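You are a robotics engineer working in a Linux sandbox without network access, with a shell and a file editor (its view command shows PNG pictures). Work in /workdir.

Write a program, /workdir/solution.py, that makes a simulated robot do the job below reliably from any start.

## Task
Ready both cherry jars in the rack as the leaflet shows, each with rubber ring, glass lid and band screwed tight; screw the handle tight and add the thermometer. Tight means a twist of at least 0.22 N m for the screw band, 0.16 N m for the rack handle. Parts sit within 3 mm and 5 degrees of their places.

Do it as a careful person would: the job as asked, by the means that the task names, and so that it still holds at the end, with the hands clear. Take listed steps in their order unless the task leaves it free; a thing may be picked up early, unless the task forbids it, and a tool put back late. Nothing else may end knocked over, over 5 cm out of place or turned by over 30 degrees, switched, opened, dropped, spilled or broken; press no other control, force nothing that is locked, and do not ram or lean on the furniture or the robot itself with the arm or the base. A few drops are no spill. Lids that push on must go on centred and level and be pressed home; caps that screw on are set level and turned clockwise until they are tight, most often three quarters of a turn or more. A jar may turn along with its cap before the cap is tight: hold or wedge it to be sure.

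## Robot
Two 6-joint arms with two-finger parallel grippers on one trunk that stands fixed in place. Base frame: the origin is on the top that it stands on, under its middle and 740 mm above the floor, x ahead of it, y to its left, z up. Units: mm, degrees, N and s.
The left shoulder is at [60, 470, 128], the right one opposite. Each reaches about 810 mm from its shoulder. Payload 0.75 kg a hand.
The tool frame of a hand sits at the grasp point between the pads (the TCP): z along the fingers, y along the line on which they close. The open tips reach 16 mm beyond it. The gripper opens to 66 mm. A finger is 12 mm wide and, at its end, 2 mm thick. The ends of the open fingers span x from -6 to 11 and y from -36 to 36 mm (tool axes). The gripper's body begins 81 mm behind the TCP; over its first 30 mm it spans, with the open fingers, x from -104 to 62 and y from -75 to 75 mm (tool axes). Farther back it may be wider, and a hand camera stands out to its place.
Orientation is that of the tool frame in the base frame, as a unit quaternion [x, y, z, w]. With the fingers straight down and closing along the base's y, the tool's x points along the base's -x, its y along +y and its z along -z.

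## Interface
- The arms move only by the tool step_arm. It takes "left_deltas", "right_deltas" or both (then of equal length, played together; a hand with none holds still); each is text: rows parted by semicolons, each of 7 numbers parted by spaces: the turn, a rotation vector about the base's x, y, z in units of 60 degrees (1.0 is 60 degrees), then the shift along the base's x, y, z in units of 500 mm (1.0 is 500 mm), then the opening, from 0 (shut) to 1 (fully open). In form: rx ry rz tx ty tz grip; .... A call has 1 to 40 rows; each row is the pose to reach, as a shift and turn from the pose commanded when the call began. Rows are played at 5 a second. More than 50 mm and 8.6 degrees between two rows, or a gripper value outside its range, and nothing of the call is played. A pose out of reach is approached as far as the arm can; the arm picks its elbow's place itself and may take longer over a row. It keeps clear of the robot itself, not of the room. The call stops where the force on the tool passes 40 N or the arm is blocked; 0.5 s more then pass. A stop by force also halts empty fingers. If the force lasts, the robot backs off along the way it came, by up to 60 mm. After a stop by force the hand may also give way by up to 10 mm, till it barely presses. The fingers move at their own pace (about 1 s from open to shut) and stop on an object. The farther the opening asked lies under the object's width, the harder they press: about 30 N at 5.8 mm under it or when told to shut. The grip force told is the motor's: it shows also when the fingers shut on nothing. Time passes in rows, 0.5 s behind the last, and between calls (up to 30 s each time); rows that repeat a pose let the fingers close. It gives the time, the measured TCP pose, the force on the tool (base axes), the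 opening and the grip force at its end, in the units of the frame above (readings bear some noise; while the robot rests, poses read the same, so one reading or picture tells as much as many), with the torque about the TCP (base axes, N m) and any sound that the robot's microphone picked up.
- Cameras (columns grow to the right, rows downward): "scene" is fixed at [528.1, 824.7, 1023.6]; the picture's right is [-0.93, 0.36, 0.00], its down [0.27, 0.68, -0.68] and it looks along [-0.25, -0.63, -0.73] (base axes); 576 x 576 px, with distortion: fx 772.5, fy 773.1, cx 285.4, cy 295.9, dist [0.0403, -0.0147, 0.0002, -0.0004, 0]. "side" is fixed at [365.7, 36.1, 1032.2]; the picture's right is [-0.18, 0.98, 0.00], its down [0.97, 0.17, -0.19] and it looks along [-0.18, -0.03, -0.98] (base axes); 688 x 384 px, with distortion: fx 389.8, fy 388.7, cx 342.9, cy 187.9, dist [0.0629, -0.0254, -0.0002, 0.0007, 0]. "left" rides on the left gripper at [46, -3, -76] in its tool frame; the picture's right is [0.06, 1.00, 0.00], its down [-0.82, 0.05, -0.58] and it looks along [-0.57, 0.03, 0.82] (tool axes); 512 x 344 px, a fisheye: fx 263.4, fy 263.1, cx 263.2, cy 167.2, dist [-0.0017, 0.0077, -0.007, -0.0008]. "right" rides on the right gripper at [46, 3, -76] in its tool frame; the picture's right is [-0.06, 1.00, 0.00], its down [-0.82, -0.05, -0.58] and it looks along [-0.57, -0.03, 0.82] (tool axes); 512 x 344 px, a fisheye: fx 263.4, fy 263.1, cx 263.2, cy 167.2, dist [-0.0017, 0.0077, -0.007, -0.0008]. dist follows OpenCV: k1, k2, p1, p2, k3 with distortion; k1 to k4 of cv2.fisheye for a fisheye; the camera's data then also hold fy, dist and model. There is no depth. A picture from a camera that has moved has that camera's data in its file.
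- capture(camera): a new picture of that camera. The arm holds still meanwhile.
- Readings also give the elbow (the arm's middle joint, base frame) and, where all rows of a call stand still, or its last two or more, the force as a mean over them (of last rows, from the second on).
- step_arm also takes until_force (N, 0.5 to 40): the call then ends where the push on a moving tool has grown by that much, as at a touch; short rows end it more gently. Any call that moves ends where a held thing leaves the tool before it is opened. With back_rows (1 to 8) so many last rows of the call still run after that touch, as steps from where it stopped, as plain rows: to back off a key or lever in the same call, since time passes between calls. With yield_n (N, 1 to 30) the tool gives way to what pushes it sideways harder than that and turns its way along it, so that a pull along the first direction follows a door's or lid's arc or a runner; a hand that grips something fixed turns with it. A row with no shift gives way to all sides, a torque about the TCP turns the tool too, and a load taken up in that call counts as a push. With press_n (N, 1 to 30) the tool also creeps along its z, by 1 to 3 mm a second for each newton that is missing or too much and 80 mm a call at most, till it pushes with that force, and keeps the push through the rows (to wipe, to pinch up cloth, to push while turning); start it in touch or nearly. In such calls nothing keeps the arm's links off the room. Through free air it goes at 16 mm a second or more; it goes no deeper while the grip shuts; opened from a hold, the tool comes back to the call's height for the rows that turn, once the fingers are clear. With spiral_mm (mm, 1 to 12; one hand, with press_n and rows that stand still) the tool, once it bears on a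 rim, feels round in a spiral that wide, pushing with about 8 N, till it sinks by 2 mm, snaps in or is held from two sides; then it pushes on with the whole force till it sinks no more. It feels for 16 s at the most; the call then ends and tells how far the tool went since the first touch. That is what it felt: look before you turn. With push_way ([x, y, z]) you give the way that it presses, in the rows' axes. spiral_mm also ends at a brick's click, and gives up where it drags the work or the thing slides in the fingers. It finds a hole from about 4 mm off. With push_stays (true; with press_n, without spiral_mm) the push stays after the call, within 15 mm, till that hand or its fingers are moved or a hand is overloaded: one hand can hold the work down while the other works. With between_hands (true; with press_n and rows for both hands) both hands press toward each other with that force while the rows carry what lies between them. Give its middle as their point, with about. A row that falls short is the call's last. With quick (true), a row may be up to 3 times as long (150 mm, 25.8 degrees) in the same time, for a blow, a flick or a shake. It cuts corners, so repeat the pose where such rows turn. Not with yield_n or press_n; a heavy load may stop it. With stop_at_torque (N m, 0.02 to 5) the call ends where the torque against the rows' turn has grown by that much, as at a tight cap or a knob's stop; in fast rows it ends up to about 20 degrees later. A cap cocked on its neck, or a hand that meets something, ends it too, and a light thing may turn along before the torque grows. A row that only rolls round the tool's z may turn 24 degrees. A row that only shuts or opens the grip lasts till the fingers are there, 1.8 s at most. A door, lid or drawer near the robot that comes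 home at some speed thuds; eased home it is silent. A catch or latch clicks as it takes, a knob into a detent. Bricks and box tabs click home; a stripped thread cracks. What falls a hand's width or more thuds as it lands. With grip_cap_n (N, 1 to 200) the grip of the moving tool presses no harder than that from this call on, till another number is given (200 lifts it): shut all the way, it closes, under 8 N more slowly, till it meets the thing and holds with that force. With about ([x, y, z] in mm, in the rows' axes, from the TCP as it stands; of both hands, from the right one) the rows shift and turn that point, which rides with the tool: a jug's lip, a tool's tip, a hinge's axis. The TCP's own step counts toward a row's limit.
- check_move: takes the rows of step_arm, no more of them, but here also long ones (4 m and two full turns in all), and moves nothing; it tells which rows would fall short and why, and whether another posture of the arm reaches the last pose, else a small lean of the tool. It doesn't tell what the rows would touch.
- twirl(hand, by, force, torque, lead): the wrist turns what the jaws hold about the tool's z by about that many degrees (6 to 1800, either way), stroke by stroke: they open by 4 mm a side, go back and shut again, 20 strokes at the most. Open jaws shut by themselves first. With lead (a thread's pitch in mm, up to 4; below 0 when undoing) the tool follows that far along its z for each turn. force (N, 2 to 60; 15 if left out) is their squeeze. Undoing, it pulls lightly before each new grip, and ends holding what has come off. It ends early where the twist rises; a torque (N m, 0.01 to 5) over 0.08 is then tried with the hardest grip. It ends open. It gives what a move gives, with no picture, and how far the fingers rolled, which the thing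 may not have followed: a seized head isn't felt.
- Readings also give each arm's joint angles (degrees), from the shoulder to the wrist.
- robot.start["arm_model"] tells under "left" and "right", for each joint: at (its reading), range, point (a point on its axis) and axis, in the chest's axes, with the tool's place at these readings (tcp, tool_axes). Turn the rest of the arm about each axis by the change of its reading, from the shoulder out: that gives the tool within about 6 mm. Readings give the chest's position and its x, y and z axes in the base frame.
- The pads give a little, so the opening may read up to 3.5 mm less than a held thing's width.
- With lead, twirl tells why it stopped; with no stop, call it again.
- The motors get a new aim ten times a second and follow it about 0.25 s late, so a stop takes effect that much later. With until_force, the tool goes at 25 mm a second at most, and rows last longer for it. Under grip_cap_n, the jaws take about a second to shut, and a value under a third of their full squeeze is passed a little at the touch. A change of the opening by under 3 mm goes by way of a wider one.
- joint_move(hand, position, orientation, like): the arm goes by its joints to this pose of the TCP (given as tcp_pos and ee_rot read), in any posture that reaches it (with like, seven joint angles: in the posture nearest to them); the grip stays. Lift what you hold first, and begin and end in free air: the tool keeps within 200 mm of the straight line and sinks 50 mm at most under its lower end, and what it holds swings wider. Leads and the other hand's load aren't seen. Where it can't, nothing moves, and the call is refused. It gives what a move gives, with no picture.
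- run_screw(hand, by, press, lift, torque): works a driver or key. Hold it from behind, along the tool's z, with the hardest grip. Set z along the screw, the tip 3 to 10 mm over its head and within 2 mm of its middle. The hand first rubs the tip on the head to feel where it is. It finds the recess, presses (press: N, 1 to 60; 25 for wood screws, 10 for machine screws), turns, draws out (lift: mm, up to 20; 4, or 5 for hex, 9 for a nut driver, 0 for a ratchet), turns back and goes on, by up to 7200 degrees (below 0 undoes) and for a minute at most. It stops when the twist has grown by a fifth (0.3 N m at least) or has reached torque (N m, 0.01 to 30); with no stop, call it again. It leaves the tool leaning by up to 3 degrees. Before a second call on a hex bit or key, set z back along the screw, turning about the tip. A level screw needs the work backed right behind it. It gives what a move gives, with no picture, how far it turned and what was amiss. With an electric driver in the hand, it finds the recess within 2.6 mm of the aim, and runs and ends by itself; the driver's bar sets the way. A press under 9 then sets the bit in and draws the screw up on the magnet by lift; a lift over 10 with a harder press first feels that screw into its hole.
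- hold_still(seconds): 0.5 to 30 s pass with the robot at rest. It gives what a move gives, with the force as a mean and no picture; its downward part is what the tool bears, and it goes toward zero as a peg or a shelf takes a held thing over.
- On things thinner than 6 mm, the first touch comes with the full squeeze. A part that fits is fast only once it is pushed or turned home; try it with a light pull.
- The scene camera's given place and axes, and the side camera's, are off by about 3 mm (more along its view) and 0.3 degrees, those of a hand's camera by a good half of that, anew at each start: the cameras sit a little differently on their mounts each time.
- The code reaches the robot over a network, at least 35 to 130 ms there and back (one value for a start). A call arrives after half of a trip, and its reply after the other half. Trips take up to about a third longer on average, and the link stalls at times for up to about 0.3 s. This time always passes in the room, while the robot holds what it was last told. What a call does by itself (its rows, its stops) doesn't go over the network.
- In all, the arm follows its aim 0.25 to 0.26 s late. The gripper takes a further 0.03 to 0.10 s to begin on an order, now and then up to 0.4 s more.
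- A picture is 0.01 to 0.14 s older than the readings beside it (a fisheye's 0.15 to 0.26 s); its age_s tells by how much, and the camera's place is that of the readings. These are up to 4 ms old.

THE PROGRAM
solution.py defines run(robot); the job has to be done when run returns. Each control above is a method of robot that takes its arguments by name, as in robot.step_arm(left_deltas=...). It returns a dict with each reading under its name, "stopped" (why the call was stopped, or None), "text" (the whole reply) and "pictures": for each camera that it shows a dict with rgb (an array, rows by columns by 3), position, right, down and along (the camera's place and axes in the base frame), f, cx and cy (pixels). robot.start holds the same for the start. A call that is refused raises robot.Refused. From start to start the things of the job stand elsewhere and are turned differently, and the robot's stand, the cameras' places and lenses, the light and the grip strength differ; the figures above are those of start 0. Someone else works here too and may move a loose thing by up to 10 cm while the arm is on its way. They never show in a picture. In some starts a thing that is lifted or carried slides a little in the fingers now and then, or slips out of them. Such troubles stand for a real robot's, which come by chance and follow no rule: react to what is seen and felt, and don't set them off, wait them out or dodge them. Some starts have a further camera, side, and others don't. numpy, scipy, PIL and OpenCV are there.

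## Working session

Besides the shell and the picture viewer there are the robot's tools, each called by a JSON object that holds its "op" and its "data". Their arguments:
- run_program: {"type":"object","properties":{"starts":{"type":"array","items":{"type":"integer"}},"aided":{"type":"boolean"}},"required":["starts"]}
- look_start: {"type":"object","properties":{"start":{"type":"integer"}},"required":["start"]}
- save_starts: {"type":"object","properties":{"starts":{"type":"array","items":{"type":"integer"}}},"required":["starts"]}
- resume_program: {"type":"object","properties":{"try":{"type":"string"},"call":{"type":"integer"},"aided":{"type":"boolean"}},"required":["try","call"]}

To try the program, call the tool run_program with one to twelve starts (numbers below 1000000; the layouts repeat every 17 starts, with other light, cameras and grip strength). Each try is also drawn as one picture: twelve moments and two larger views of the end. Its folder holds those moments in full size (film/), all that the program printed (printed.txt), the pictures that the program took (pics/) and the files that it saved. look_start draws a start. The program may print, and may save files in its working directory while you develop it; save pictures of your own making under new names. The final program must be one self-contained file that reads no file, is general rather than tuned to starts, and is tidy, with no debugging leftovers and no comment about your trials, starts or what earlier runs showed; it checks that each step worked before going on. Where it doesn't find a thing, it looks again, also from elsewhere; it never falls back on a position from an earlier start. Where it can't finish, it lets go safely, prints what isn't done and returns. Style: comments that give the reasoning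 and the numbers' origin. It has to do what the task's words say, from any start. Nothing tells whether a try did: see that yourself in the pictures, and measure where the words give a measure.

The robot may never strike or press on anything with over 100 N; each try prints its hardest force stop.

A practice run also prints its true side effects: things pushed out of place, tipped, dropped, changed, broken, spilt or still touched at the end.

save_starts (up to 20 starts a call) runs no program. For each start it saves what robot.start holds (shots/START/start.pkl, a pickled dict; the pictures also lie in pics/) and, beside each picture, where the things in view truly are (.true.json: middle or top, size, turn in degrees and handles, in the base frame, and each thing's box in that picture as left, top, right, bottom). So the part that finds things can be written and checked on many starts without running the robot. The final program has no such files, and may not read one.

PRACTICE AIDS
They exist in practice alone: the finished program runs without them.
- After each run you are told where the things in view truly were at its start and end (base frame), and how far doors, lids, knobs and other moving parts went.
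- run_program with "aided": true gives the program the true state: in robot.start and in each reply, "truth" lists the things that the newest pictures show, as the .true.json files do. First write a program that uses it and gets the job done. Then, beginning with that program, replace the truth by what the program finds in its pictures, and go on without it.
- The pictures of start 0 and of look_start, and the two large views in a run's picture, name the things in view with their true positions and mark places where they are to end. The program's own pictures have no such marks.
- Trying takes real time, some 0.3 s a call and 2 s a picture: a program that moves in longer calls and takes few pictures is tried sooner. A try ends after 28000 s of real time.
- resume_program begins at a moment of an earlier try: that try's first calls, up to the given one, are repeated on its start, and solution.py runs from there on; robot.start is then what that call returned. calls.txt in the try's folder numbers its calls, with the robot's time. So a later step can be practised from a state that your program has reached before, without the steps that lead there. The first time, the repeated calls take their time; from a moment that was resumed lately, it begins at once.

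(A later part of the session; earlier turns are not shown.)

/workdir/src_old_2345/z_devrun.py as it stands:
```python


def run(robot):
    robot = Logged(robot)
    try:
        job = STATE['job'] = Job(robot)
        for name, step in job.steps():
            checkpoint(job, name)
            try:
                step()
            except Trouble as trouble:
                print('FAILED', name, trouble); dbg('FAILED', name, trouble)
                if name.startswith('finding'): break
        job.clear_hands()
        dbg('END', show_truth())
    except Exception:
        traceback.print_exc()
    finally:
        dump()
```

```bash
cd /workdir; cat src/a_head.py; cat src/g_place.py
```

```text
"""Load the boiler rack as its leaflet shows.

Leaflet order: both jars into the cups, a rubber ring on each, a glass lid on each, a band
screwed onto each, the handle screwed onto the stud, the thermometer into its tube.

The parts fit with about 1 mm of play while the arms' readings are several degrees off. So
each arm first calibrates itself on the drain holes of the empty rack. After that, every part
and its place are measured in the picture of the hand that joins them, where the remaining
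errors of the arm cancel.

Units: mm, radians, N and s; base frame unless a comment says otherwise. Sizes of parts and
fingers were measured in hand camera pictures.
"""
from collections import namedtuple
from itertools import combinations, product

import cv2
import numpy as np
from scipy.ndimage import map_coordinates
from scipy.spatial.transform import Rotation

DEG = np.pi / 180
UP = np.array([0.0, 0.0, 1.0])


class Trouble(Exception):
    """A step did not work out."""


# ---------------------------------------------------------------- geometry

def spin(vector):
    """Rotation matrix of a rotation vector."""
    return cv2.Rodrigues(np.asarray(vector, float))[0]


def turn_of(matrix):
    """Rotation vector of a rotation matrix."""
    return Rotation.from_matrix(matrix).as_rotvec()


def nearest_rotation(matrix):
    u, _, vt = np.linalg.svd(matrix)
    return u @ vt


def unit(v):
    return v / np.linalg.norm(v, axis=-1, keepdims=True)


def wrap(angle):
    return (angle + np.pi) % (2 * np.pi) - np.pi


def bearing(v):
    return np.arctan2(v[1], v[0])


def flat(angle):
    """Level unit vector with this bearing."""
    return np.array([np.cos(angle), np.sin(angle), 0.0])


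def at_height(p, z):
    return np.array([p[0], p[1], z], float)


def apart(a, b):
    """Distance in plan."""
    return float(np.hypot(a[0] - b[0], a[1] - b[1]))


def angle_between(a, b):
    return float(np.arctan2(np.linalg.norm(np.cross(a, b)), np.dot(a, b)))


def swing(a, b):
    """Smallest rotation that takes the unit vector a to b."""
    normal = np.cross(a, b)
    return spin(normal / max(np.linalg.norm(normal), 1e-9) * angle_between(a, b))


def pointing(heading, lean=0.0, bank=0.0):
    """Tool axes with the fingers down, the camera looking toward `heading`, and the
    fingertips tipped that way by `lean` and to the left by `bank`."""
    c, s = np.cos(lean), np.sin(lean)
    return spin(UP * heading) @ spin([bank, 0, 0]) @ np.array([[-c, 0, s], [0, 1, 0], [-s, 0, -c]])


def heading_of(axes):
    return bearing(axes[:, 1]) - np.pi / 2


def lean_of(axes):
    return np.arcsin(axes[:, 2] @ flat(heading_of(axes)))


def eased(rows):
    """Shares of the way done after each row, setting off and ending gently."""
    count = int(1.4 * rows) + 1
    t = np.arange(1, count + 1) / count
    return t - 0.4 * np.sin(2 * np.pi * t) / (2 * np.pi)



# ---------------------------------------------------------------- the workplace

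# Where things may stand (x0, y0, x1, y1): between the arms' feet and within their reach.
TABLE = (-130, -460, 430, 460)
# Viewpoints over an arm's half of the table (x, distance from the middle): the first ones
# cover it, the further ones look into its corners and behind tall things.
VIEWPOINTS = [(270, 110), (280, 230), (170, 320), (60, 240), (170, 170)]
FURTHER_VIEWPOINTS = [(330, 330), (330, 170), (170, 60), (0, 200), (0, 300), (170, 240)]


class Place:
    """A place on the rack (in the rack's frame), and the parts fitted there so far."""

    def __init__(self, name, spot, mark=None):
        self.name, self.spot, self.parts, self.own_mark = name, np.array(spot, float), [], mark
        self.sunk = 0.0     # how far the top part has been screwed down

    @property
    def mark(self):
        """What shows the place best. An empty cup has only its holes."""
        if not self.parts:
            return self.own_mark
        return RINGED_JAR if self.parts[-1] in (RING, LID) else self.parts[-1]


def plainly_shows(view, part):
    """Whether a part that stood there could not be overlooked in this view."""
    rim = part.top + 1.2 * part.kind.radius * ROUND
    return apart(view.p, part.top) < 0.7 * (view.p - part.top)[2] and view.shows(view.project(rim)).mean() > 0.8


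def around(p, reach):
    return max(p[0] - reach, TABLE[0]), max(p[1] - reach, TABLE[1]), min(p[0] + reach, TABLE[2]), min(p[1] + reach, TABLE[3])


class Workplace:
    """What is known about the rack and the parts, and the looking that keeps it up to date."""

    def __init__(self, robot):
        self.arms = [Arm(robot, "left"), Arm(robot, "right")]
        self.fixtures, self.boards = [stand(self.arms)], []
        self.rack = None
        self.cups = [Place("first cup", (CUP_SPACING, 0, 0)), Place("second cup", (-CUP_SPACING, 0, 0))]
        self.stud, self.tube = Place("stud", (0, 0, 0), STUD), Place("tube", (0, -43.3, 0), TUBE)
        self.places = self.cups + [self.stud, self.tube]
        self.loose = []     # parts seen beside the rack; their support adds up over the views
        self.views, self.sightings, self.mounts = [], [], {}

    def seated(self, place, kind):
        """A part of this kind as it belongs at a place."""
        return Part(kind, on_rack(self.rack, place.spot) + (kind.seat - place.sunk * (kind is place.mark)) * UP)

    def still_needed(self, kind):
        used = [place.parts.count(kind) for place in self.places] + [arm.load.kind is kind for arm in self.arms if arm.load]
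        return kind.count - sum(used)

    def waiting(self, kind):
        """The best attested loose parts of a kind, as many as are still needed."""
        parts = sorted((part for part in self.loose if part.kind is kind), key=lambda part: -part.support)
        return parts[:self.still_needed(kind)]

    def missing(self):
        return [kind for kind in KINDS if len(self.waiting(kind)) < self.still_needed(kind)]

    def obstacles(self, but=None):
        """Points on everything that stands about, but for one loose part or place."""
        shells = list(self.fixtures)
        parts = [part for kind in KINDS for part in self.waiting(kind) if part is not but]
        if self.rack is not None:
            shells += [shell(on_rack(self.rack, cup.spot), 36, 28) for cup in self.cups if cup is not but]
            for place in self.places:
                if place is not but:
                    parts += [self.seated(place, kind) for kind in place.parts + [TUBE] * (place is self.tube)]
        return np.vstack(shells + [shell(part.foot, part.kind.radius, part.kind.height, part.axis) for part in parts])

    def other(self, arm):
        return self.arms[arm is self.arms[0]]

    def move(self, arm, p, axes, least_height=0.0):
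        """Bring a hand to a pose. The other one leaves the middle of the table, unless it holds a jar."""
        if not self.other(arm).holding:
            self.park(self.other(arm))
        self.steer(arm, p, axes, least_height)

    def steer(self, arm, p, axes, least_height):
        other = self.other(arm)
        travel(arm, p, axes, np.vstack([self.obstacles(), arm_shell(other, *other.pose(), other.opening)]), least_height)

    def park(self, arm):
        p = np.array([260, 450 * arm.sign, 260.0])
        if apart(arm.pose()[0], p) > 30:
            self.steer(arm, p, pointing(0), SAFE_HEIGHT)

    def in_rack(self, part):
        x, y, _ = abs((part.foot - at_height(self.rack, 0)) @ spin(UP * self.rack[2]))
        return x < 108 and y < 56

    def notice(self, view, kinds=KINDS):
        """Bring the list of loose parts up to date from a view."""
        area = around(view.p + 50 * flat(heading_of(view.tool)), 220)
        for kind in filter(self.still_needed, kinds):
            # Many a dark corner looks like the handle's knob, but only the knob stands over wood.
            seen = [part for part in spot(view, kind, area) if not self.in_rack(part) and (not kind.stem or in_block(part, view))]
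            for old in [part for part in self.loose if part.kind is kind]:
                new = min(seen, key=lambda part: apart(part.foot, old.foot), default=None)
                if new and apart(new.foot, old.foot) < 25:
                    seen.remove(new)
                    old.foot, old.support = new.foot, min(old.support + new.support, 2.5)
                elif plainly_shows(view, old):
                    old.support *= 0.25
            self.loose += seen
        self.loose = [part for part in self.loose if part.support > 0.2]

    def view_from(self, arm, p, axes, least_height):
        """A picture from this pose of an empty hand, or None if the arm has no room there."""
        if not arm.reaches(p, axes) or clearance(arm, [(p, axes)], FULL_OPEN, None, self.obstacles()) <= AMPLE:
            return None
        self.move(arm, p, axes, least_height)
        if arm.asked_opening < FULL_OPEN:
            arm.grip(FULL_OPEN)
        return arm.look()

    def survey(self, arm, viewpoints, until=None):
        """Look down from high over each viewpoint, or only until a kind is no longer missing."""
        for x, out in viewpoints:
            axes = pointing(-arm.sign * 90 * DEG, -15 * DEG)
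            p = np.array([x, out * arm.sign, 245.0])
            if until and until not in self.missing():
                return
            view = self.view_from(arm, p, axes, SAFE_HEIGHT)
            if view:
                self.notice(view)

    def overlook(self, arm, turn, lean, height, slant, least_height):
        """A view of the whole rack, or None if the arm does not get there. In degrees: turn from the
        arm's natural heading, lean, how far the rack lies off the plumb line; the camera's height."""
        target = np.array([170.0, 0, 0]) if self.rack is None else at_height(self.rack, 0)
        heading = bearing(target - arm.shoulder) + turn * DEG
        axes = pointing(heading, lean * DEG)
        eye = target + height * (UP - np.tan(slant * DEG) * flat(heading))
        return self.view_from(arm, eye - axes @ arm.mount, axes, least_height)

    def sight_rack(self, arm, plan, least_height):
        """Take calibration pictures of the rack's holes from the plan's viewpoints."""
        for viewpoint in plan:
            view = self.overlook(arm, *viewpoint, least_height)
            if view is None:
                continue
            self.views.append(view)
            if arm not in self.mounts:
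                self.mounts[arm] = fit_mount(arm, [view])
            match = match_holes(view, self.rack)
            dbg(arm.side, viewpoint, match and (match[0], len(match[1])))
            if match:
                self.rack = match[0] if self.rack is None else self.rack
                self.sightings.append((view, *match[1:]))
        self.mounts[arm] = fit_mount(arm, [view for view in self.views if view.arm is arm])
        self.refit()

    def refit(self):
        """Calibrate, leaving out sightings that the others contradict."""
        while self.sightings:
            self.rack, errors = calibrate(self.arms, self.mounts, self.sightings, self.rack)
            dbg('rack', self.rack[:2], self.rack[2] / DEG, np.array(errors))
            if max(errors) < 1.2:
                break
            del self.sightings[int(np.argmax(errors))]

    def find_tube(self):
        """Turn the rack's frame, and the holes' numbers with it, so that the tube is on its right."""
        for view, _, _ in self.sightings:
            view.place()
        votes = [sum(has_colour(Part(TUBE, on_rack(self.rack, side * self.tube.spot)), view) for view, _, _ in self.sightings)
                 for side in (1, -1)]
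        dbg('tube', votes)
        if votes[1] > votes[0]:
            self.rack = self.rack + [0, 0, np.pi]
            opposite = np.linalg.norm((HOLES[:, None] + HOLES)[..., :2], axis=2).argmin(1)
            self.sightings = [(view, opposite[numbers], pixels) for view, numbers, pixels in self.sightings]

    def get_bearings(self):
        """Calibrate both arms and find the parts: first from over everything, then from closer."""
        for arm in self.arms:
            self.park(arm)
        for arm in self.arms:
            self.sight_rack(arm, [(0, 5, 310, 30), (-70, 10, 295, 22), (-30, -5, 300, 18), (0, 20, 290, 38),
                                  (30, -5, 300, 18), (70, 10, 295, 22)], SAFE_HEIGHT)
            if self.rack is None:
                raise Trouble("the rack is not to be seen")
            self.survey(arm, VIEWPOINTS)
        self.find_tube()
        self.fixtures.append(leaflet(np.sign(-np.sin(self.rack[2]))))
        # The calibration's slanted pictures may show what the others missed.
        for view in self.views:
            view.place()
            self.notice(view, self.missing())
        for kind, arm in product(KINDS, self.arms):
            self.survey(arm, FURTHER_VIEWPOINTS, kind)
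        # The block that handle and thermometer stand in, and the board that the rings lie on.
        self.fixtures += [shell(at_height(part.foot, 0), 42, BLOCK_TOP) for part in self.waiting(HANDLE) + self.waiting(THERMOMETER)]
        self.boards = [shell(at_height(part.foot, 0), 48, 17) for part in self.waiting(RING)]
        for arm in self.arms[::-1]:
            self.sight_rack(arm, [(-60, 5, 240, 20), (-20, 15, 210, 30), (0, 0, 220, 15), (20, 15, 210, 30), (60, 5, 240, 20)], 0)
        for part in self.loose: dbg(part.kind.name, part.foot, part.support, off_truth(part))

    def locate(self, view, place, behind=None):
        """The foot of a place's axis as this view shows it, or None. `behind` a held part,
        only a look close to where the place should be can be trusted."""
        guess, mark = on_rack(self.rack, place.spot), place.mark
        if mark is None:
            match = holes_near(view, self.rack, 8)
            dbg('locate holes', match and (len(match[0]), match[2]))
            return guess + match[2] if match else None
        if mark is STUD:
            # Little shows of the stud, so let the tube beside it tell where to look.
            tube = self.locate(view, self.tube, behind)
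            if tube is None:
                return None
            guess += tube - on_rack(self.rack, self.tube.spot)
            part = measure(Part(STUD, guess), [view], shift=(1, 1, 0.05), windows=(3, 2, 2), behind=behind)
            dbg('locate stud', part.foot - guess, part.support)
            return part.foot if part.support > 0.4 else guess
        # The arm knows its height over the rack to half a millimetre.
        height = mark.seat - place.sunk
        part = measure(Part(mark, guess + height * UP), [view], shift=(4, 4, 1 if place.sunk else 0.4),
                       windows=(4, 2, 2) if behind else (9, 4, 2, 2), behind=behind)
        dbg('locate', mark.name, part.foot - guess - height * UP, part.support, off_truth(part))
        if part.support < 0.55 and not behind:
            part = next(iter(spot(view, mark, around(guess, 25), height)), part)
            dbg('   again', part.foot - guess - height * UP, part.support)
        return part.foot - height * UP if part.support >= 0.55 and (behind or has_colour(part, view)) else None

    def adopt(self, place, found):
        """Take the rack to stand where a hand has just seen one of its places."""
        if found is not None:
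            self.rack = self.rack + at_height(found - on_rack(self.rack, place.spot), 0)
        return found is not None

    def rack_in(self, view):
        """The rack as a view from above shows it, wherever it has been pushed, or None."""
        if not any(cup.parts for cup in self.cups):
            match = match_holes(view, self.rack)
            return match and match[0]
        seen = [(place.spot, part.foot) for place in self.cups + [self.tube] if place.mark
                for part in spot(view, place.mark, around(self.rack, 190), place.mark.seat - place.sunk)]
        dbg('rack_in', [(spot[:2], foot[:2]) for spot, foot in seen])
        # Any two marks at the right distance give the rack; the cups give it best.
        for (a, there_a), (b, there_b) in sorted(combinations(seen, 2), key=lambda pair: -apart(pair[0][0], pair[1][0])):
            turn = bearing(there_a - there_b) - bearing(a - b)
            if apart(a, b) > 0 and abs(apart(a, b) - apart(there_a, there_b)) < 4 and np.cos(turn - self.rack[2]) > 0.5:
                return np.r_[(there_a + there_b - spin(UP * turn) @ (a + b))[:2] / 2, turn]
        return None

    def find_rack(self, arm):
        """Bring the rack's place and bearing up to date, best as this arm sees them; False if it is not found."""
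        lookers = [looker for looker in (arm, self.other(arm)) if not looker.holding]
        for looker, (lean, slant), turn in product(lookers, ((-5, 15), (8, 24)), (35, -35, 80, -80)):
            view = self.overlook(looker, turn, lean, 320, slant, 0)
            rack = view and self.rack_in(view)
            if rack is not None:
                dbg('RACK', rack[:2], rack[2] / DEG, 'moved', rack[:2] - self.rack[:2], wrap(rack[2] - self.rack[2]) / DEG, show_truth()[:34])
                self.rack = rack
                return True
        dbg('RACK not found')
        return False

    def sight(self, arm, place, opening, p, axes):
        """Look at a place from this pose; if need be from a higher one, and then at the whole rack."""
        arm.grip(opening)
        for higher in (0, 30):
            self.move(arm, *arm.raised(p, axes, higher))
            if self.adopt(place, self.locate(arm.look(), place)):
                return
        before = on_rack(self.rack, place.spot)
        if not self.find_rack(arm) or apart(on_rack(self.rack, place.spot), before) > 3:
            raise Trouble("the %s is not where it was" % place.name)
        arm.grip(opening)
        self.move(arm, p, axes)
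```

```bash
cd /workdir; cat src/dev_log.py src/z_devrun.py; cat dev/build.sh; cat dev/fake.py; ls runs | tail -20
```

```text
# ---------------------------------------------------------------- DEV ONLY
import pickle, sys, os, time, traceback
np.set_printoptions(precision=2, suppress=True, linewidth=250)
DELIBERATE = 0
DELIBERATE_AT = [[160.0, 5.0], [135.0, 9.0]]
LOG = []
TRUTH = []
_F = open('dev.txt', 'w') if os.path.basename(os.getcwd()) != 'workdir' else sys.stdout
NAMES = {'jar': 'open jar of cherries', 'thermometer': 'bottling thermometer'}
def dbg(*a):
    print(len(LOG) - 1, *[round(float(x), 2) if isinstance(x, (float, np.floating)) else x for x in a], file=_F, flush=True)
def _truth(kind, p):
    T = [t for t in TRUTH if t['name'] == NAMES.get(kind.name, kind.name)]
    return min(T, key=lambda t: apart(t['centre'], p), default=None)
def truth_of(kind, p):
    t = _truth(kind, p)
    return t and (t['centre'], t['foot_top_z'], t['tilt'], t['yaw'])
def off_truth(part):
    t = _truth(part.kind, part.foot)
    return t and ('off', np.round(part.at(part.kind.height / 2) - t['centre'], 1), t['foot_top_z'], 'tilt', t['tilt'])
def show_truth():
    return ' | '.join('%s %s y%s t%s' % (t['name'][-6:], [int(v) for v in t['centre']], t['yaw'], t['tilt']) for t in TRUTH if abs(t['centre'][1]) < 190 and t['name'] not in ('leaflet', 'handle holder', 'ring board'))
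class Logged:
    def __init__(s, r):
        s.r = r; s.start = r.start; s.Refused = r.Refused; LOG.append(('start', {}, r.start)); TRUTH[:] = r.start.get('truth') or []
    def __getattr__(s, n):
        def f(**k):
            o = getattr(s.r, n)(**k); LOG.append((n, k, o))
            if o.get('truth'): TRUTH[:] = o['truth']
            if 'text' in o and 'chest axes' in o['text']:
                extra = [l for l in o['text'].split('\n') if not l.startswith(('t:', 'left_', 'right_', 'chest ', 'left joints', 'right joints'))]
                if extra or o['stopped']: dbg('TEXT', o['stopped'], extra)
            return o
        return f
STATE = {}
def dump():
    pickle.dump(LOG, open('log.pkl', 'wb'))
    job = STATE.get('job')
    if job: pickle.dump(({a.side: a.errors for a in job.arms}, job.rack), open('cal.pkl', 'wb'))
CHECK = {}
def checkpoint(job, name):
    dbg('#####', name, 't', next((o['t'] for n, k, o in LOG[::-1] if 't' in o), 0))
    CHECK[len(LOG) - 1] = pickle.dumps(dict(name=name, rack=job.rack, arms=[(a.errors, a.lead, a.asked_opening) for a in job.arms], fixtures=job.fixtures, boards=job.boards,
        loose=[(p.kind.name, p.foot, p.support) for p in job.loose], parts=[[k.name for k in p.parts] for p in job.places]))
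    if _F is not sys.stdout: pickle.dump(CHECK, open('check.pkl', 'wb'))


def run(robot):
    global DELIBERATE
    robot = Logged(robot)
    DELIBERATE = 3.5 * any(t['name'] == 'boiler rack' and apart(t['centre'], c) < 3 for t in TRUTH for c in DELIBERATE_AT)
    try:
        job = STATE['job'] = Job(robot)
        for name, step in job.steps():
            checkpoint(job, name)
            try:
                step()
            except Trouble as trouble:
                print('FAILED', name, trouble); dbg('FAILED', name, trouble)
                if name.startswith('finding'): break
        job.clear_hands()
        dbg('END', show_truth())
    except Exception:
        traceback.print_exc()
    finally:
        dump()
#!/bin/bash
cd /workdir && cat src/{a_head,b_arm,c_view,d_calib,e_parts,f_plan,dev_log,g_place,h_job,${1:-z_devrun}}.py > solution.py && python3 -m py_compile solution.py
# dry run: ideal arm with play, perception replaced by the layout's truth; checks planning on all layouts
import sys,pickle,json,time,numpy as np
sys.path.insert(0,'/workdir'); sys.path.insert(0,'/workdir/dev')
import solution as S
from lay import layout
from scipy.spatial.transform import Rotation as Rot
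class Fake:
    class Refused(Exception): pass
    def __init__(s,n):
        s.start=pickle.load(open(f'/workdir/shots/{n}/start.pkl','rb')); s.T=s.start['truth']=layout(n); s.st={k:v for k,v in s.start.items() if k not in('pictures','text')}; s.arm={h:S.Arm(s,h) for h in('left','right')}; s.n=0; s.rows=0; s.pics=0; s.width={'left':0,'right':0}; s.qmax=np.zeros(6)
    def step_arm(s,**k):
        s.n+=1
        for h,a in s.arm.items():
            if h+'_deltas' not in k: continue
            p0,R0=a.pose(); pp,RR=p0,R0; rows=k[h+'_deltas'].split(';'); assert len(rows)<=40; s.rows+=len(rows)
            for r in rows:
                v=np.array(r.split(),float); p=p0+v[3:6]*500; R=S.spin(v[:3]*60*S.DEG)@R0
                assert np.linalg.norm(p-pp)<50 and np.linalg.norm(S.turn_of(R@RR.T))<8.6*S.DEG; pp,RR=p,R
                qc=a.joints_for(p,R,a.q); a.q=qc; c=qc+S.DRAG_PER_NM*a.weights(qc); pl=.9*a.play_at(qc); a.qr=np.clip(getattr(a,'qr',c),c-pl,c+pl)
                assert abs(qc[5])<175*S.DEG and abs(qc[3])<175*S.DEG and 8*S.DEG<qc[4]<126*S.DEG and qc[2]>2*S.DEG and -104*S.DEG<qc[1]<70*S.DEG,qc/S.DEG
            a.qr=a.qr+.1*(c-a.qr)
            pr,Rr=a.pose(a.qr); q=np.insert(a.qr,2,0)/S.DEG
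            s.st.update({h+'_tcp_pos':pr,h+'_ee_rot':Rot.from_matrix(Rr).as_quat(),h+'_joint angles':q,h+'_opening':max(v[6]*66,s.width[h] if v[6]==0 else 0)})
            s.st[h+'_wrist_torque']=[0,0,.4 if s.n%23==0 else 0]
        s.st['t']=s.rows/5+s.n*.65
        return dict(s.st)
    def capture(s,camera): s.pics+=1; return dict(pictures=s.start['pictures'],stopped=None)
LOWER=S.Arm.lower
S.Arm.lower=lambda a,p,g,*r: LOWER(a,p,S.at_height(g,max(g[2],17)) if a.load and a.load.kind is S.HANDLE else g,*r)
GRASP,HOLD,PICK=S.Job.grasp,S.Job.hold_jar,S.Job.pick
def dry(n,verbose):
    f=Fake(n); rk=[t for t in f.T if t['name']=='boiler rack'][0]; rack=np.array([*rk['centre'][:2],rk['yaw']*S.DEG])
    S.dump=lambda:None
    S.dbg=lambda *a: print(*[round(float(x),1) if isinstance(x,float) else x for x in a][:(3 if a[0]=='TROUBLE' else 99)]) if a[0] in verbose else None
    S.show_truth=lambda:''
    S.fit_mount=lambda *a:np.zeros(3); S.match_holes=lambda *a:(rack,[0],None); S.calibrate=lambda a,m,s,r:(rack,[0]); S.has_colour=lambda *a:True; S.in_block=lambda *a:True
    S.holes_near=lambda *a:([0],0,np.zeros(3)); S.plainly_shows=lambda *a:False
    S.measure=lambda g,*a,**k: S.Part(g.kind,g.foot,g.axis,1.)
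    S.Arm.twist=lambda a,n=1: .4 if n>1 or np.random.rand()<.05 else 0
    gone=[]
    S.spot=lambda view,kind,area,rest=None: [] if rest is not None else [S.Part(kind,[*t['centre'][:2],kind.rest],support=1.) for t in f.T if t['name']==S.NAMES.get(kind.name,kind.name) and all(S.apart(t['centre'],g)>5 for g in gone)]
    def grasp(self,arm,part,*a): gone.append(part.foot); f.width[arm.side]=part.kind.width; return GRASP(self,arm,part,*a)
    def hold(self,arm,*a): f.width[arm.side]=58; return HOLD(self,arm,*a)
    S.Job.grasp=grasp; S.Job.hold_jar=hold
    if hasattr(S,'jar_offset'): S.jar_offset=lambda *a:np.zeros(3)
    S.Job.rack_in=lambda s,v:rack
    S.across_ribs=lambda v,r:next((t['yaw'] for t in f.T if t['name']=='ring board'),-80)*S.DEG
    t0=time.time(); S.run(f); print('start',n,'calls',f.n,'rows',f.rows,'pics',f.pics,'t %.0f'%f.st['t'],'%.0fs'%(time.time()-t0),flush=True)
if __name__=='__main__':
    for n in sys.argv[2:]: dry(int(n),sys.argv[1].split(','))
023_start29
023_start30
023_start41
023_start45
024_start35
024_start46
024_start47
024_start49
024_start58
024_start59
024_start62
024_start75
025_start31
025_start36
025_start37
025_start38
025_start39
025_start40
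025_start66
025_start92
```

```bash
cd /workdir; for s in 37 38; do echo == $s; awk '/##### handle onto/,0' runs/025_start$s/dev.txt | grep -v TEXT | cut -c1-210 | head -48; done; cat dev/t4.py; cat dev/t3.py
```

```text
== 37
728 ##### handle onto its stud t 1035.0
728 ===== rack handle stud left -75.9 0.0
734 locate tube [-0.36  1.65  0.35] 0.92 None
734 locate stud [-0.1   0.05  0.  ] 0.44
734 pick rack handle [ 57.05 128.75   3.66] heading -80
741 close [ 54.05 129.9    4.51] [0.13 0.14 0.21] 1.0 ('off', array([ 2. , -2.1, -2. ]), [6.0, 169.0], 'tilt', 0)
742    lower [-0.1  -0.82  8.56] [ 0.  -0.8  3.7] [ 1.    1.    1.    0.91 -1.    2.26]
743    lower [-0.18  0.33  4.61] [ 0.3 -1.9  3.5] [0.95 1.15 0.49 0.67 0.02 2.  ]
744    lower [-0.2   0.54  2.66] [ 0.3 -1.5  1.7] [ 0.84  1.28  0.58  0.53 -0.81  2.  ]
745    lower [-0.48 -0.35 -0.25] [-0.5 -1.3  3.2] [ 0.76  1.09  0.78 -0.2  -0.89  2.  ]
747 gripped 30.4 [-0.69 -0.4  -0.91] turn [-0.17  0.12 -0.35]
754 in hand [  1.23   1.82 153.28] [ 0.05  1.82 -0.81] top [ 0.1  -0.47 -0.79] tilt 0.8 0.89 ('off', array([ 1.7, -2.7, -0.3]), [30.0, 194.0], 'tilt', 1)
758    lower [ 0.15  2.09 19.41] [  3.3 -16.5   4. ] [-1.   -1.    1.    1.42 -1.   -0.72]
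759    lower [ 0.17  1.88 16.57] [  3.1 -13.9   3.7] [-0.69 -0.79  0.26  1.47 -0.85 -1.05]
760    lower [ 0.77  1.58 13.18] [  4.5 -15.3   3. ] [-0.27 -0.73 -0.16  1.94 -0.77 -1.22]
761    lower [-0.01  0.56 13.38] [  3.  -11.7   2. ] [-0.18 -0.7  -0.1   1.61 -1.13 -1.12]
762    lower [ 0.66 -1.31 13.44] [  3.4 -13.4   2.9] [-0.13 -0.63  0.65  1.86 -1.57 -0.95]
763    lower [0.11 0.66 9.62] [  4.  -15.2   2.5] [-0.17 -0.62 -0.82  2.    0.79 -1.12]
764    lower [ 0.43 -0.47  8.86] [  4.1 -14.5   2.8] [-0.13 -0.58 -0.31  1.97  0.56 -1.11]
765    lower [0.03 0.34 4.33] [  2.8 -15.5   2.9] [-0.25 -0.48 -1.52  1.97  2.   -1.15]
766    lower [ 0.12 -0.51  4.45] [  2.4 -13.5   2.7] [-0.32 -0.42 -0.42  1.94  0.14 -1.01]
767    lower [-0.06 -0.8   4.23] [ 1.7 -3.8 -1. ] [-0.07 -0.22 -0.11  1.24 -0.76 -1.23]
768    lower [ 0.1  -1.96  4.19] [  3.3 -12.8   7.4] [ 0.07 -0.03  0.32  0.86 -1.15 -1.2 ]
769 inserted rack handle [ 0.17 -1.91  4.22] [  3.1 -12.6   4.1] ([185.0, -28.0, 99.0], [17.0, 181.0], 1, 122.0)
771 in hand [  1.22   1.82 153.27] [-0.01  0.01 -0.01] top [-0.    0.01 -0.01] tilt 0.49 0.91 ('off', array([ 0.8, -2.8, -0.7]), [17.0, 181.0], 'tilt', 1)
771 highest -0.11 [-0.04 -1.92  4.26] r rack [184, -28, 22] y87.0 t0 | erries [188, 38, 61] y62.0 t0 | r ring [188, 38, 106] y168.0 t0 | ss lid [181, -95, 114] y47.0 t0 | erries [181, -95, 61] y87.0 t0 | r ring
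778 SITS rack handle [-3.56  2.13 -0.55] tilt 0.0 0.15 True ('off', array([-8.3, 27.8,  4.9]), [10.0, 177.0], 'tilt', 21)
778 TROUBLE the rack handle has fallen off r rack [184, -28, 22] y87.0 t0 | erries [188, 38, 61] y62.0 t0 | r ring [188, 38, 106] y168.0 t0 | ss lid [181, -95, 114] y47.0 t0 | erries [181, -95, 61] y87.0 t0 | r
796 ===== rack handle stud left -75.9 0.0
800 locate tube [-0.09 -0.07  0.23] 1.0 None
800 locate stud [-0.13 -1.38  0.  ] 0.44
800 pick rack handle [ -0.14 163.88   8.46] heading -100
804 TROUBLE the rack handle has been moved r rack [184, -28, 22] y87.0 t0 | erries [188, 38, 61] y62.0 t0 | r ring [188, 38, 106] y168.0 t0 | ss lid [181, -95, 114] y47.0 t0 | erries [181, -95, 61] y87.0 t0 | r
822 ===== rack handle stud left -75.97 0.0
826 locate tube [0.63 1.31 0.31] 0.94 None
826 locate stud [ 0.56 -0.76 -0.  ] 0.5
826 pick rack handle [ -0.74 164.33   8.04] heading -100
830 TROUBLE the rack handle has been moved r rack [184, -28, 22] y87.0 t0 | erries [188, 38, 61] y62.0 t0 | r ring [188, 38, 106] y168.0 t0 | ss lid [181, -95, 114] y47.0 t0 | erries [181, -95, 61] y87.0 t0 | r
848 ===== rack handle stud left -75.82 0.0
852 locate tube [-0.53  0.92  0.29] 0.83 None
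852 locate stud [ 0.07 -1.29  0.  ] 0.48
852 pick rack handle [ -0.59 164.     8.  ] heading -100
856 TROUBLE the rack handle has been moved r rack [184, -28, 22] y87.0 t0 | erries [188, 38, 61] y62.0 t0 | r ring [188, 38, 106] y168.0 t0 | ss lid [181, -95, 114] y47.0 t0 | erries [181, -95, 61] y87.0 t0 | r
874 ===== rack handle stud left -75.88 0.0
878 locate tube [-0.58  0.94  0.09] 0.94 None
878 locate stud [ 0.52 -0.71 -0.  ] 0.4
878 pick rack handle [ -0.85 164.72   8.41] heading -100
882 TROUBLE the rack handle has been moved r rack [184, -28, 22] y87.0 t0 | erries [188, 38, 61] y62.0 t0 | r ring [188, 38, 106] y168.0 t0 | ss lid [181, -95, 114] y47.0 t0 | erries [181, -95, 61] y87.0 t0 | r
== 38
763 ##### handle onto its stud t 1103.1
763 ===== rack handle stud left -72.67 0.0
771 locate tube [ 1.73 -3.7   0.37] 0.75 None
771 locate stud [-0.45 -0.97  0.  ] 0.65
771 pick rack handle [ 12.82 168.78  10.52] heading -100
775 TROUBLE the rack handle has been moved r rack [213, -14, 22] y75.0 t0 | erries [197, -78, 61] y96.0 t0 | r ring [230, 51, 106] y107.0 t0 | ss lid [197, -78, 114] y46.0 t0 | erries [230, 51, 61] y42.0 t0 | r
778 ===== rack handle stud left -72.69 0.0
782 locate tube [0.19 0.72 0.26] 0.9 None
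782 locate stud [-0.12  0.03  0.  ] 0.27
782 pick rack handle [  4.14 133.92   1.28] heading -50
789 close [  4.36 134.49   2.97] [ 0.52 -0.2  -0.04] 0.9 ('off', array([-3.6, -1.5, -3.5]), [6.0, 169.0], 'tilt', 0)
790    lower [-1.49  0.32  7.87] [ 0.3 -1.3  2.3] [ 1.    1.    1.    1.   -1.    1.12]
791    lower [-0.5   0.36  4.1 ] [0.1 0.9 3.2] [ 0.67  1.    0.84  1.25 -0.87  1.05]
792    lower [-0.31  0.17  1.83] [0.3 0.4 2.9] [ 0.76  1.    1.07  0.66 -1.68  1.08]
793    lower [-0.48  0.06 -0.01] [0.  0.3 3.6] [ 0.64  1.    1.03  0.05 -1.52  1.07]
795 gripped 30.5 [-0.25 -0.49 -0.82] turn [-0.15 -0.24 -0.7 ]
801 in hand [  1.12   2.19 153.66] [-0.3   2.19 -0.53] top [-0.41 -0.08 -0.51] tilt 0.98 0.79 ('off', array([-3.6, -1. , -1.5]), [31.0, 194.0], 'tilt', 0)
804    lower [-0.43  1.36 20.98] [  4.2 -12.7   2.6] [-1.   -1.    1.    1.   -1.   -0.93]
805    lower [ 0.57 -0.59 19.45] [  3.5 -11.4   2.4] [-0.83 -0.95  1.62  1.15 -1.56 -0.88]
806    lower [ 0.51  0.1  14.56] [  4.5 -12.6   2.1] [-0.58 -0.92  0.88  1.23 -0.11 -0.8 ]
807    lower [ 0.43 -0.17 12.79] [  4.  -13.2   3.1] [-0.64 -0.88  1.08  1.61 -0.4  -0.43]
808    lower [0.4  0.32 9.49] [  4.2 -12.3   2.7] [-0.6  -0.84  0.54  2.    0.52 -0.79]
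809    lower [ 0.55 -0.57  8.27] [  3.8 -12.7   3.2] [-0.74 -0.78  0.82  2.    0.51 -0.83]
810    lower [ 0.26 -0.78  7.86] [  3.5 -12.4   2.6] [-0.66 -0.67  1.22  1.47 -0.55 -0.81]
811    lower [-1.7  -1.22  3.95] [  1.7 -12.9   3.6] [-1.64 -0.49 -0.02  0.76  1.8  -0.56]
812    lower [-1.93 -0.98  3.86] [  1.8 -11.1   2.2] [-1.28 -0.4   0.89 -0.   -0.73  0.08]
813    lower [-1.58 -2.13  3.88] [  1.5 -11.    6.6] [-1.23 -0.14  1.1  -0.1  -0.76  0.1 ]
814    lower [-1.24 -2.88  3.86] [  1.7 -10.1   8.7] [-1.18  0.21  0.94 -0.06 -0.4   0.12]
815 inserted rack handle [-1.24 -2.87  3.93] [-0.8  0.7 -1.6] ([214.0, -13.0, 99.0], [17.0, 180.0], 0, 47.0)
817 in hand [  1.14   2.11 153.52] [ 0.02 -0.08 -0.13] top [ 0.02 -0.08 -0.13] tilt 1.2 0.91 ('off', array([-4. , -2.4, -0.9]), [17.0, 180.0], 'tilt', 0)
817 highest -0.09 [-1.11 -3.02  4.08] r rack [213, -13, 22] y75.0 t0 | erries [197, -77, 61] y96.0 t0 | r ring [230, 51, 106] y107.0 t0 | ss lid [197, -77, 114] y46.0 t0 | erries [230, 51, 61] y42.0 t0 | r ring
824 SITS rack handle [-0.57 -1.46 -0.96] tilt 0.0 0.12 True ('off', array([-79.4, -45.6,  81.5]), [-6.0, 37.0], 'tilt', 90)
824 TROUBLE the rack handle has fallen off r rack [213, -13, 22] y75.0 t0 | erries [197, -77, 61] y96.0 t0 | r ring [230, 51, 106] y107.0 t0 | ss lid [197, -77, 114] y46.0 t0 | erries [230, 51, 61] y42.0 t0 | r
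842 ===== rack handle stud left -72.65 0.0
846 locate tube [-0.52  0.74  0.29] 0.94 None
846 locate stud [ 0.18 -0.24 -0.  ] 0.67
846 pick rack handle [ 12.3  168.02   9.15] heading -100
850 TROUBLE the rack handle has been moved r rack [213, -13, 22] y75.0 t0 | erries [197, -77, 61] y96.0 t0 | r ring [230, 51, 106] y107.0 t0 | ss lid [197, -77, 114] y46.0 t0 | erries [230, 51, 61] y42.0 t0 | r
868 ===== rack handle stud left -72.67 0.0
872 locate tube [0.22 0.18 0.19] 1.0 None
872 locate stud [-0.13  0.03 -0.  ] 0.4
872 pick rack handle [ 12.74 168.54   9.72] heading -100
876 TROUBLE the rack handle has been moved r rack [213, -13, 22] y75.0 t0 | erries [197, -77, 61] y96.0 t0 | r ring [230, 51, 106] y107.0 t0 | ss lid [197, -77, 114] y46.0 t0 | erries [230, 51, 61] y42.0 t0 | r
894 ===== rack handle stud left -72.64 0.0
898 locate tube [-0.5  -0.45  0.3 ] 0.77 None
898 locate stud [-0.04  0.19 -0.  ] 0.31
898 pick rack handle [ 12.83 168.65  10.94] heading -100
902 TROUBLE the rack handle has been moved r rack [213, -13, 22] y75.0 t0 | erries [197, -77, 61] y96.0 t0 | r ring [230, 51, 106] y107.0 t0 | ss lid [197, -77, 114] y46.0 t0 | erries [230, 51, 61] y42.0 t0 | r
from lib import *
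import re
for d in sorted(glob.glob('/workdir/runs/02[345]_start*')):
    run=d.split('/')[-1]; L=open(d+'/dev.txt').read().split('\n'); LOG=pickle.load(open(d+'/log.pkl','rb'))
    hs=[int(l.split()[0]) for k,l in enumerate(L) if ' highest ' in l and any('inserted rack handle' in x for x in L[k-3:k])]
    s=run[4:]+' '
    for i in hs[-1:]:
        side='left' if 'left' in list(LOG[i+1][1])[0] else 'right'
        ins=[l for l in L if 'inserted rack handle' in l][-1]
        s+=side[0]+' off '+re.search(r'\[.*?\]',ins).group(0)+' z '+' '.join('%.1f'%(LOG[j][2][side+'_tcp_pos'][2]-LOG[i-1][2][side+'_tcp_pos'][2]) for j in range(i+1,i+5))
        s+=' foot '+' '.join(str(next((t['foot_top_z'][0] for t in LOG[j][2]['truth'] if t['name']=='rack handle'),None)) for j in range(i,i+5))
    s+=' || '
    for l in L:
        if ' TIGHT ' in l:
            i=int(l.split()[0])-2; side='left' if 'left' in list(LOG[i][1])[0] else 'right'; T=LOG[i][2][side+'_wrist_torque']
            s+='sunk %s Txy %.2f Tz %.2f; '%(l.split()[4],np.hypot(*T[:2]),T[2])
    print(s)
from lib import *
def track(run,side,a,b,names=()):
    LOG,arms=load(run); x=arms[side]
    p,A=x.chain(x.q)[:2]; qc=x.q.copy()
    for i,(n,k,o) in enumerate(LOG[:b]):
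        if 'left_tcp_pos' in o: x.read(o)
        if side+'_deltas' in k:
            r=np.array(k[side+'_deltas'].split(';')[-1].split(),float); p=p+r[3:6]*500; A=spin(r[:3]*60*DEG)@A
            if o['stopped']: p,A=x.chain(x.q)[:2]
        if i>=a:
            if side+'_deltas' in k:
                qc=x.joints_for(p,A,x.q); pm,Am=x.chain(x.q)[:2]
                print(i,'z %.1f'%pm[2],'cmd-meas',(p-pm).round(1),'q',(x.q/DEG).round(2),'lead',((qc-x.q+DRAG_PER_NM*x.weights(x.q))/x.play_at(x.q)).round(1),'F',x.force,'T',x.torque)
            T=[(t['name'][-6:],t['centre'],t['tilt'],t['yaw']) for t in (o.get('truth') or []) if t['name'] in names and apart(t['centre'],p)<50]
            if T: print('       ',T)
if __name__=='__main__': track(sys.argv[1],sys.argv[2],int(sys.argv[3]),int(sys.argv[4]),sys.argv[5].split(',') if len(sys.argv)>5 else ())
```

```bash
cd /workdir; cat src/e_parts.py
```

```text
# ---------------------------------------------------------------- parts

# A cylindrical wall of a part, between two heights over its foot. Going outward across its
# outline, the colour channel falls (sign 1) or rises (-1) by at least `step` a pixel.
Wall = namedtuple("Wall", "radius low high bore channel sign step")
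# face, tint: on this circle (radius, height) the colour's (R, G, B, 1) times tint is positive.
# rest: height of the foot where the part waits. pinch: the point of the pads (tool frame) that
# takes the part at the height `waist`, where it is `width` wide; squeeze: with so many newtons.
# seat: height of the foot in the rack. entry: how far over that it first meets what it goes
# onto or into; home: how far over it it has surely gone in; drop: where it is let go.
# hole: radius that one sees through. stem: further walls that show how a long part hangs.
Kind = namedtuple("Kind", "name count radius height walls face tint rest pinch waist width squeeze seat entry home drop hole stem",
                  defaults=[0] * 10 + [[]])

REDDISH = (1, -1.7, 0, 0)
WOODEN = (1, 0, -1.35, 0)
ANY_COLOUR = (0, 0, 0, 1)
BLOCK_TOP = 40.0    # handle and thermometer wait in two holes of a wooden block
# The glass is too faint to measure, but the juice shows sharply through the neck's bore.
JAR = Kind("jar", 2, 29, 106, [Wall(14.9, 91.5, 106, True, "bright", -1, 12)], (4, 98), REDDISH,
           rest=0, pinch=(3.5, 0, 8), waist=91, width=46.6, squeeze=200, seat=8, entry=20, home=7, drop=0.5)
# The fingertips meet the jar's collar when the ring is 3 mm over it.
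RING = Kind("rubber ring", 2, 23.8, 3, [Wall(23.85, 0, 3, False, "orange", 1, 6), Wall(19.05, 0, 3, True, "orange", -1, 6)],
            (21, 2), REDDISH, rest=16.5, pinch=(4, 0, 12.5), waist=1.5, width=47, squeeze=20,
            seat=104.5, entry=10, home=9.5, drop=3.5, hole=19)
LID = Kind("glass lid", 2, 23.5, 12.5, [Wall(23.5, 11, 11, False, "green", 1, 1.5)], (15, 12), (-1.05, 1, 0, 0),
           rest=0, pinch=(4, 0, 12), waist=7, width=46.8, squeeze=20, seat=108, entry=7, home=5, drop=1, hole=24)
# The band's sides mirror the table, so only its flat top is used. What has to be screwed is
# pinched next to the wrist's axis, so that the heavy joints can rest while it turns.
BAND = Kind("screw band", 2, 26.7, 28.3, [Wall(26.5, 27.2, 27.2, False, "yellow", 1, 6), Wall(17.7, 28.3, 28.3, True, "yellow", -1, 6)],
            (21.5, 28), (0, 0.8, -1, 0), rest=0, pinch=(0.5, 0, 7), waist=22, width=53.4, squeeze=200,
            seat=100.5, entry=20, home=7, drop=0.5, hole=17.7)
# The handle is sent lower than its seat: unless it has missed the stud, that stops it.
HANDLE = Kind("rack handle", 1, 15.5, 163, [Wall(15.45, 141, 161, False, "bright", -1, 8)], (8, 160), (-1, -1, -1, 270),
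              rest=6, pinch=(0.5, 0, 4), waist=151, width=31, squeeze=200, seat=17, entry=7, home=4, drop=-4.5,
              stem=[Wall(7.7, 0, 30, False, "bright", -1, 3), Wall(4.1, 30, 120, False, "bright", -1, 4)])
# The thermometer is taken deep in the fingers: a low hand reaches farther. It slides down
# the last bit of its tube by itself, which keeps the fingers off the handle's knob.
THERMOMETER = Kind("thermometer", 1, 7.7, 152, [Wall(7.7, 132, 151, False, "red", 1, 8)], (3, 150), REDDISH,
                   rest=6, pinch=(3, 0, -10), waist=142, width=13, squeeze=20, seat=8, entry=36, home=20, drop=6,
                   stem=[Wall(6, 0, 47, False, "bright", -1, 4), Wall(6.1, 47, 120, False, "bright", 1, 4)])
KINDS = JAR, RING, LID, BAND, HANDLE, THERMOMETER

# Marks on the rack: the dark mouth of the tube, the shaded side of the washer under the stud,
# and a jar with its ring on. Both of that jar's walls show through the lid as well.
TUBE = Kind("tube", 1, 9, 43.5, [Wall(6.75, 43.5, 43.5, True, "bright", -1, 10)], (3, 43.5), (-1, -1, -1, 200))
STUD = Kind("stud", 1, 9.2, 24, [Wall(9.2, 8, 11, False, "bright", -1, 4)], (3, 24), ANY_COLOUR)
RINGED_JAR = JAR._replace(walls=[JAR.walls[0]._replace(step=6), Wall(23.7, 96.5, 99, False, "orange", 1, 2)], tint=ANY_COLOUR)

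ROUND = np.array([flat(angle) for angle in np.arange(48) * 7.5 * DEG])


class Part:
    """A part's place: its foot and axis, and how much of its outline the pictures bore out."""

    def __init__(self, kind, foot, axis=UP, support=0.0):
        self.kind, self.foot, self.axis, self.support = kind, np.array(foot, float), axis, support

    def at(self, height):
        return self.foot + height * self.axis

    @property
    def top(self):
        return self.at(self.kind.height)

    @property
    def tilt(self):
        return angle_between(self.axis, UP)

    def into(self, p, axes):
        """The same part in the frame of a tool with this pose."""
        return Part(self.kind, (self.foot - p) @ axes, self.axis @ axes, self.support)

    def out_of(self, p, axes):
        return Part(self.kind, p + axes @ self.foot, axes @ self.axis, self.support)

    def hides(self, eye, points):
        """Which of these points the part hides from the eye, or nearly."""
        turn = swing(UP, self.axis)
        eye, rays = (eye - self.foot) @ turn, (points - eye) @ turn
        cuts = eye + rays * (np.linspace(0, self.kind.height, 12)[:, None, None] - eye[2]) / rays[:, 2:]
        radii = np.hypot(cuts[..., 0], cuts[..., 1])
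        return (radii.min(0) < self.kind.radius + 1.5) & (radii.max(0) > self.kind.hole - 1.5)


def outline(part, view, walls):
    """For each wall, points and tangents (part's frame) of the lines that bound it in this view."""
    eye = (view.p - part.foot) @ swing(UP, part.axis)
    distance = np.hypot(*eye[:2])
    for wall in walls:
        points = []
        for height, other in {(wall.high, wall.low), (wall.low, wall.high)}:
            rim = ROUND * wall.radius + height * UP
            if height == other:
                points.append(rim)
            elif wall.bore:   # the line of sight has to pass through the other rim as well
                beyond = eye + (rim - eye) * (other - eye[2]) / (height - eye[2])
                passes = np.hypot(beyond[:, 0], beyond[:, 1]) < wall.radius - 0.07 * abs(other - height)
                # Seen too much aslant, the lower rim drowns in reflections.
                points.append(rim[passes & ((other - height) * distance < 10.5 * (eye[2] - height))])
            elif height < other or wall not in part.kind.stem:
                # The lower rim where the wall faces the eye, else the upper one.
                points.append(rim[(((eye - rim) * ROUND).sum(1) > 0) == (height < other)])
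        points = np.vstack(points)
        tangents = np.cross(points, UP) / wall.radius
        if wall in part.kind.stem and distance > 2 * wall.radius:
            for side in (1, -1):
                flank = wall.radius * flat(bearing(eye) + side * np.arccos(wall.radius / distance))
                points = np.vstack([points, flank + np.linspace(wall.low, wall.high, 14)[1:-1, None] * UP])
                tangents = np.vstack([tangents, np.tile(-side * UP, (12, 1))])
        yield wall, points, tangents


def measure(guess, views, shift=(4, 4, 1.5), tilt=0.01 * DEG, walls=None, windows=(9, 4, 2, 2), behind=None):
    """Fit a part's outline to the edges in these views. `shift` (mm, at its top) and `tilt`
    tell how far the guess may be off; `windows` how many pixels to search, round by round.
    Edges `behind` a held part are left out."""
    kind = guess.kind
    spread = np.r_[shift, tilt, tilt]

    def moved(x):
        axis = spin(np.r_[x[3:], 0]) @ guess.axis
        return Part(kind, guess.top + x[:3] - kind.height * axis, axis)

    def placed(part, points):
        return part.foot + points @ swing(UP, part.axis).T

    x = np.zeros(5)
    for window in windows:
        part, seen, expected = moved(x), [], 0
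        for view in views:
            found = []
            for wall, points, tangents in outline(part, view, walls or kind.walls):
                world = placed(part, points)
                pixels, normals = view.across(world, placed(part, tangents) - part.foot)
                keep = view.shows(pixels) & ~(behind.hides(view.p, world) if behind else np.False_)
                offset, slope = view.edges(wall.channel, pixels, normals, window, wall.sign)
                expected += keep.sum()
                keep &= slope > wall.step
                found.append((points[keep], (pixels + offset[:, None] * normals)[keep], normals[keep]))
            seen.append((view, *(np.vstack(column) for column in zip(*found))))

        def misses(y):
            there = moved(y)
            return np.hstack([((view.project(placed(there, points)) - pixels) * normals).sum(1)
                              for view, points, pixels, normals in seen])

        # Neighbouring edge points share their errors, hence the generous half pixel.
        x = solve_robustly(lambda y: misses(y) / (0.25 * window), x, np.zeros(5), spread, 2)[0]
    part = moved(x)
    # An outline that is mostly hidden proves little: ask for a third of a full circle.
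    part.support = (abs(misses(x)) < 1).sum() / max(expected, 16 * len(views))
    return part


def tinted(view, points, tint):
    """The share of these points that have a tint; none, if too few of them are in view."""
    pixels = view.project(points)
    u, v = np.round(pixels[view.shows(pixels)]).astype(int).T
    return np.mean(view.rgb[v, u] @ tint[:3] + tint[3] > 0) if len(u) > 8 else 0.0


def has_colour(part, view):
    radius, height = part.kind.face
    return tinted(view, part.at(height) + radius * ROUND @ swing(UP, part.axis).T, part.kind.tint) > 0.5


def in_block(part, view):
    """Whether a long part stands in the wooden block, of which it hides a good deal itself."""
    return tinted(view, at_height(part.foot, BLOCK_TOP) + 22 * ROUND, WOODEN) > 0.35


def spot(view, kind, area, rest=None):
    """The parts of this kind that the view shows in `area`, the clearest first."""
    # A ring that has been dropped may lie beside its board.
    rests = [rest] if rest is not None else [kind.rest] + [0] * (kind is RING)
    found = sorted((measure(guess, [view], windows=(4, 2, 2)) for rest in rests for guess in scan(view, kind, rest, area)
                    if has_colour(guess, view)), key=lambda part: -part.support)
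    return [part for k, part in enumerate(found)
            if part.support > 0.6 and all(apart(part.foot, better.foot) > 20 for better in found[:k])]


def across_ribs(view, ring):
    """Bearing at right angles to the two ribs that show through a waiting ring."""
    x, y = np.meshgrid(*[np.arange(-15.0, 15.5, 0.5)] * 2)
    gy, gx = np.gradient(view.sample("bright", view.project(ring.foot + np.dstack([x, y, np.full(x.shape, -1.0)]))))
    return np.angle((((gx + 1j * gy) ** 2)[np.hypot(x, y) < 14]).sum()) / 2


def scan(view, kind, rest, area):
    """Places in `area` (x0, y0, x1, y1) where the view shows something like the outline of a
    part whose foot is at height `rest`: a Hough transform on the planes of its rims."""
    pitch = 1.5
    grid = np.stack(np.meshgrid(np.arange(area[0], area[2], pitch), np.arange(area[1], area[3], pitch)), -1)
    score = np.zeros(grid.shape[:2], np.float32)
    for wall in kind.walls:
        reach = int(wall.radius / pitch) + 4
        dx, dy = np.meshgrid(*[np.arange(-reach, reach + 1) * pitch] * 2)
        distance = np.hypot(dx, dy) + 1e-6
        circle = np.exp(-((distance - wall.radius) / 2) ** 2)
        for height in {wall.low, wall.high}:
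            pixels = view.project(np.dstack([grid, np.full(grid.shape[:2], rest + height)]))
            plan = cv2.remap(view.channel(wall.channel), np.float32(pixels), None, cv2.INTER_LINEAR)
            gy, gx = np.gradient(plan)
            weight = -wall.sign * view.shows(pixels) / (np.hypot(gx, gy) + wall.step)
            for gradient, way in ((gx, dx), (gy, dy)):
                score += cv2.filter2D(np.float32(gradient * weight), -1, np.float32(circle * way / distance / circle.sum()),
                                      borderType=cv2.BORDER_CONSTANT) / len(kind.walls)
    peaks = np.argwhere((score > 0.2) & (score == cv2.dilate(score, np.ones((15, 15), np.uint8))))
    peaks = sorted(peaks, key=lambda peak: -score[tuple(peak)])[:12]
    return [Part(kind, at_height(grid[tuple(peak)], rest)) for peak in peaks]
```

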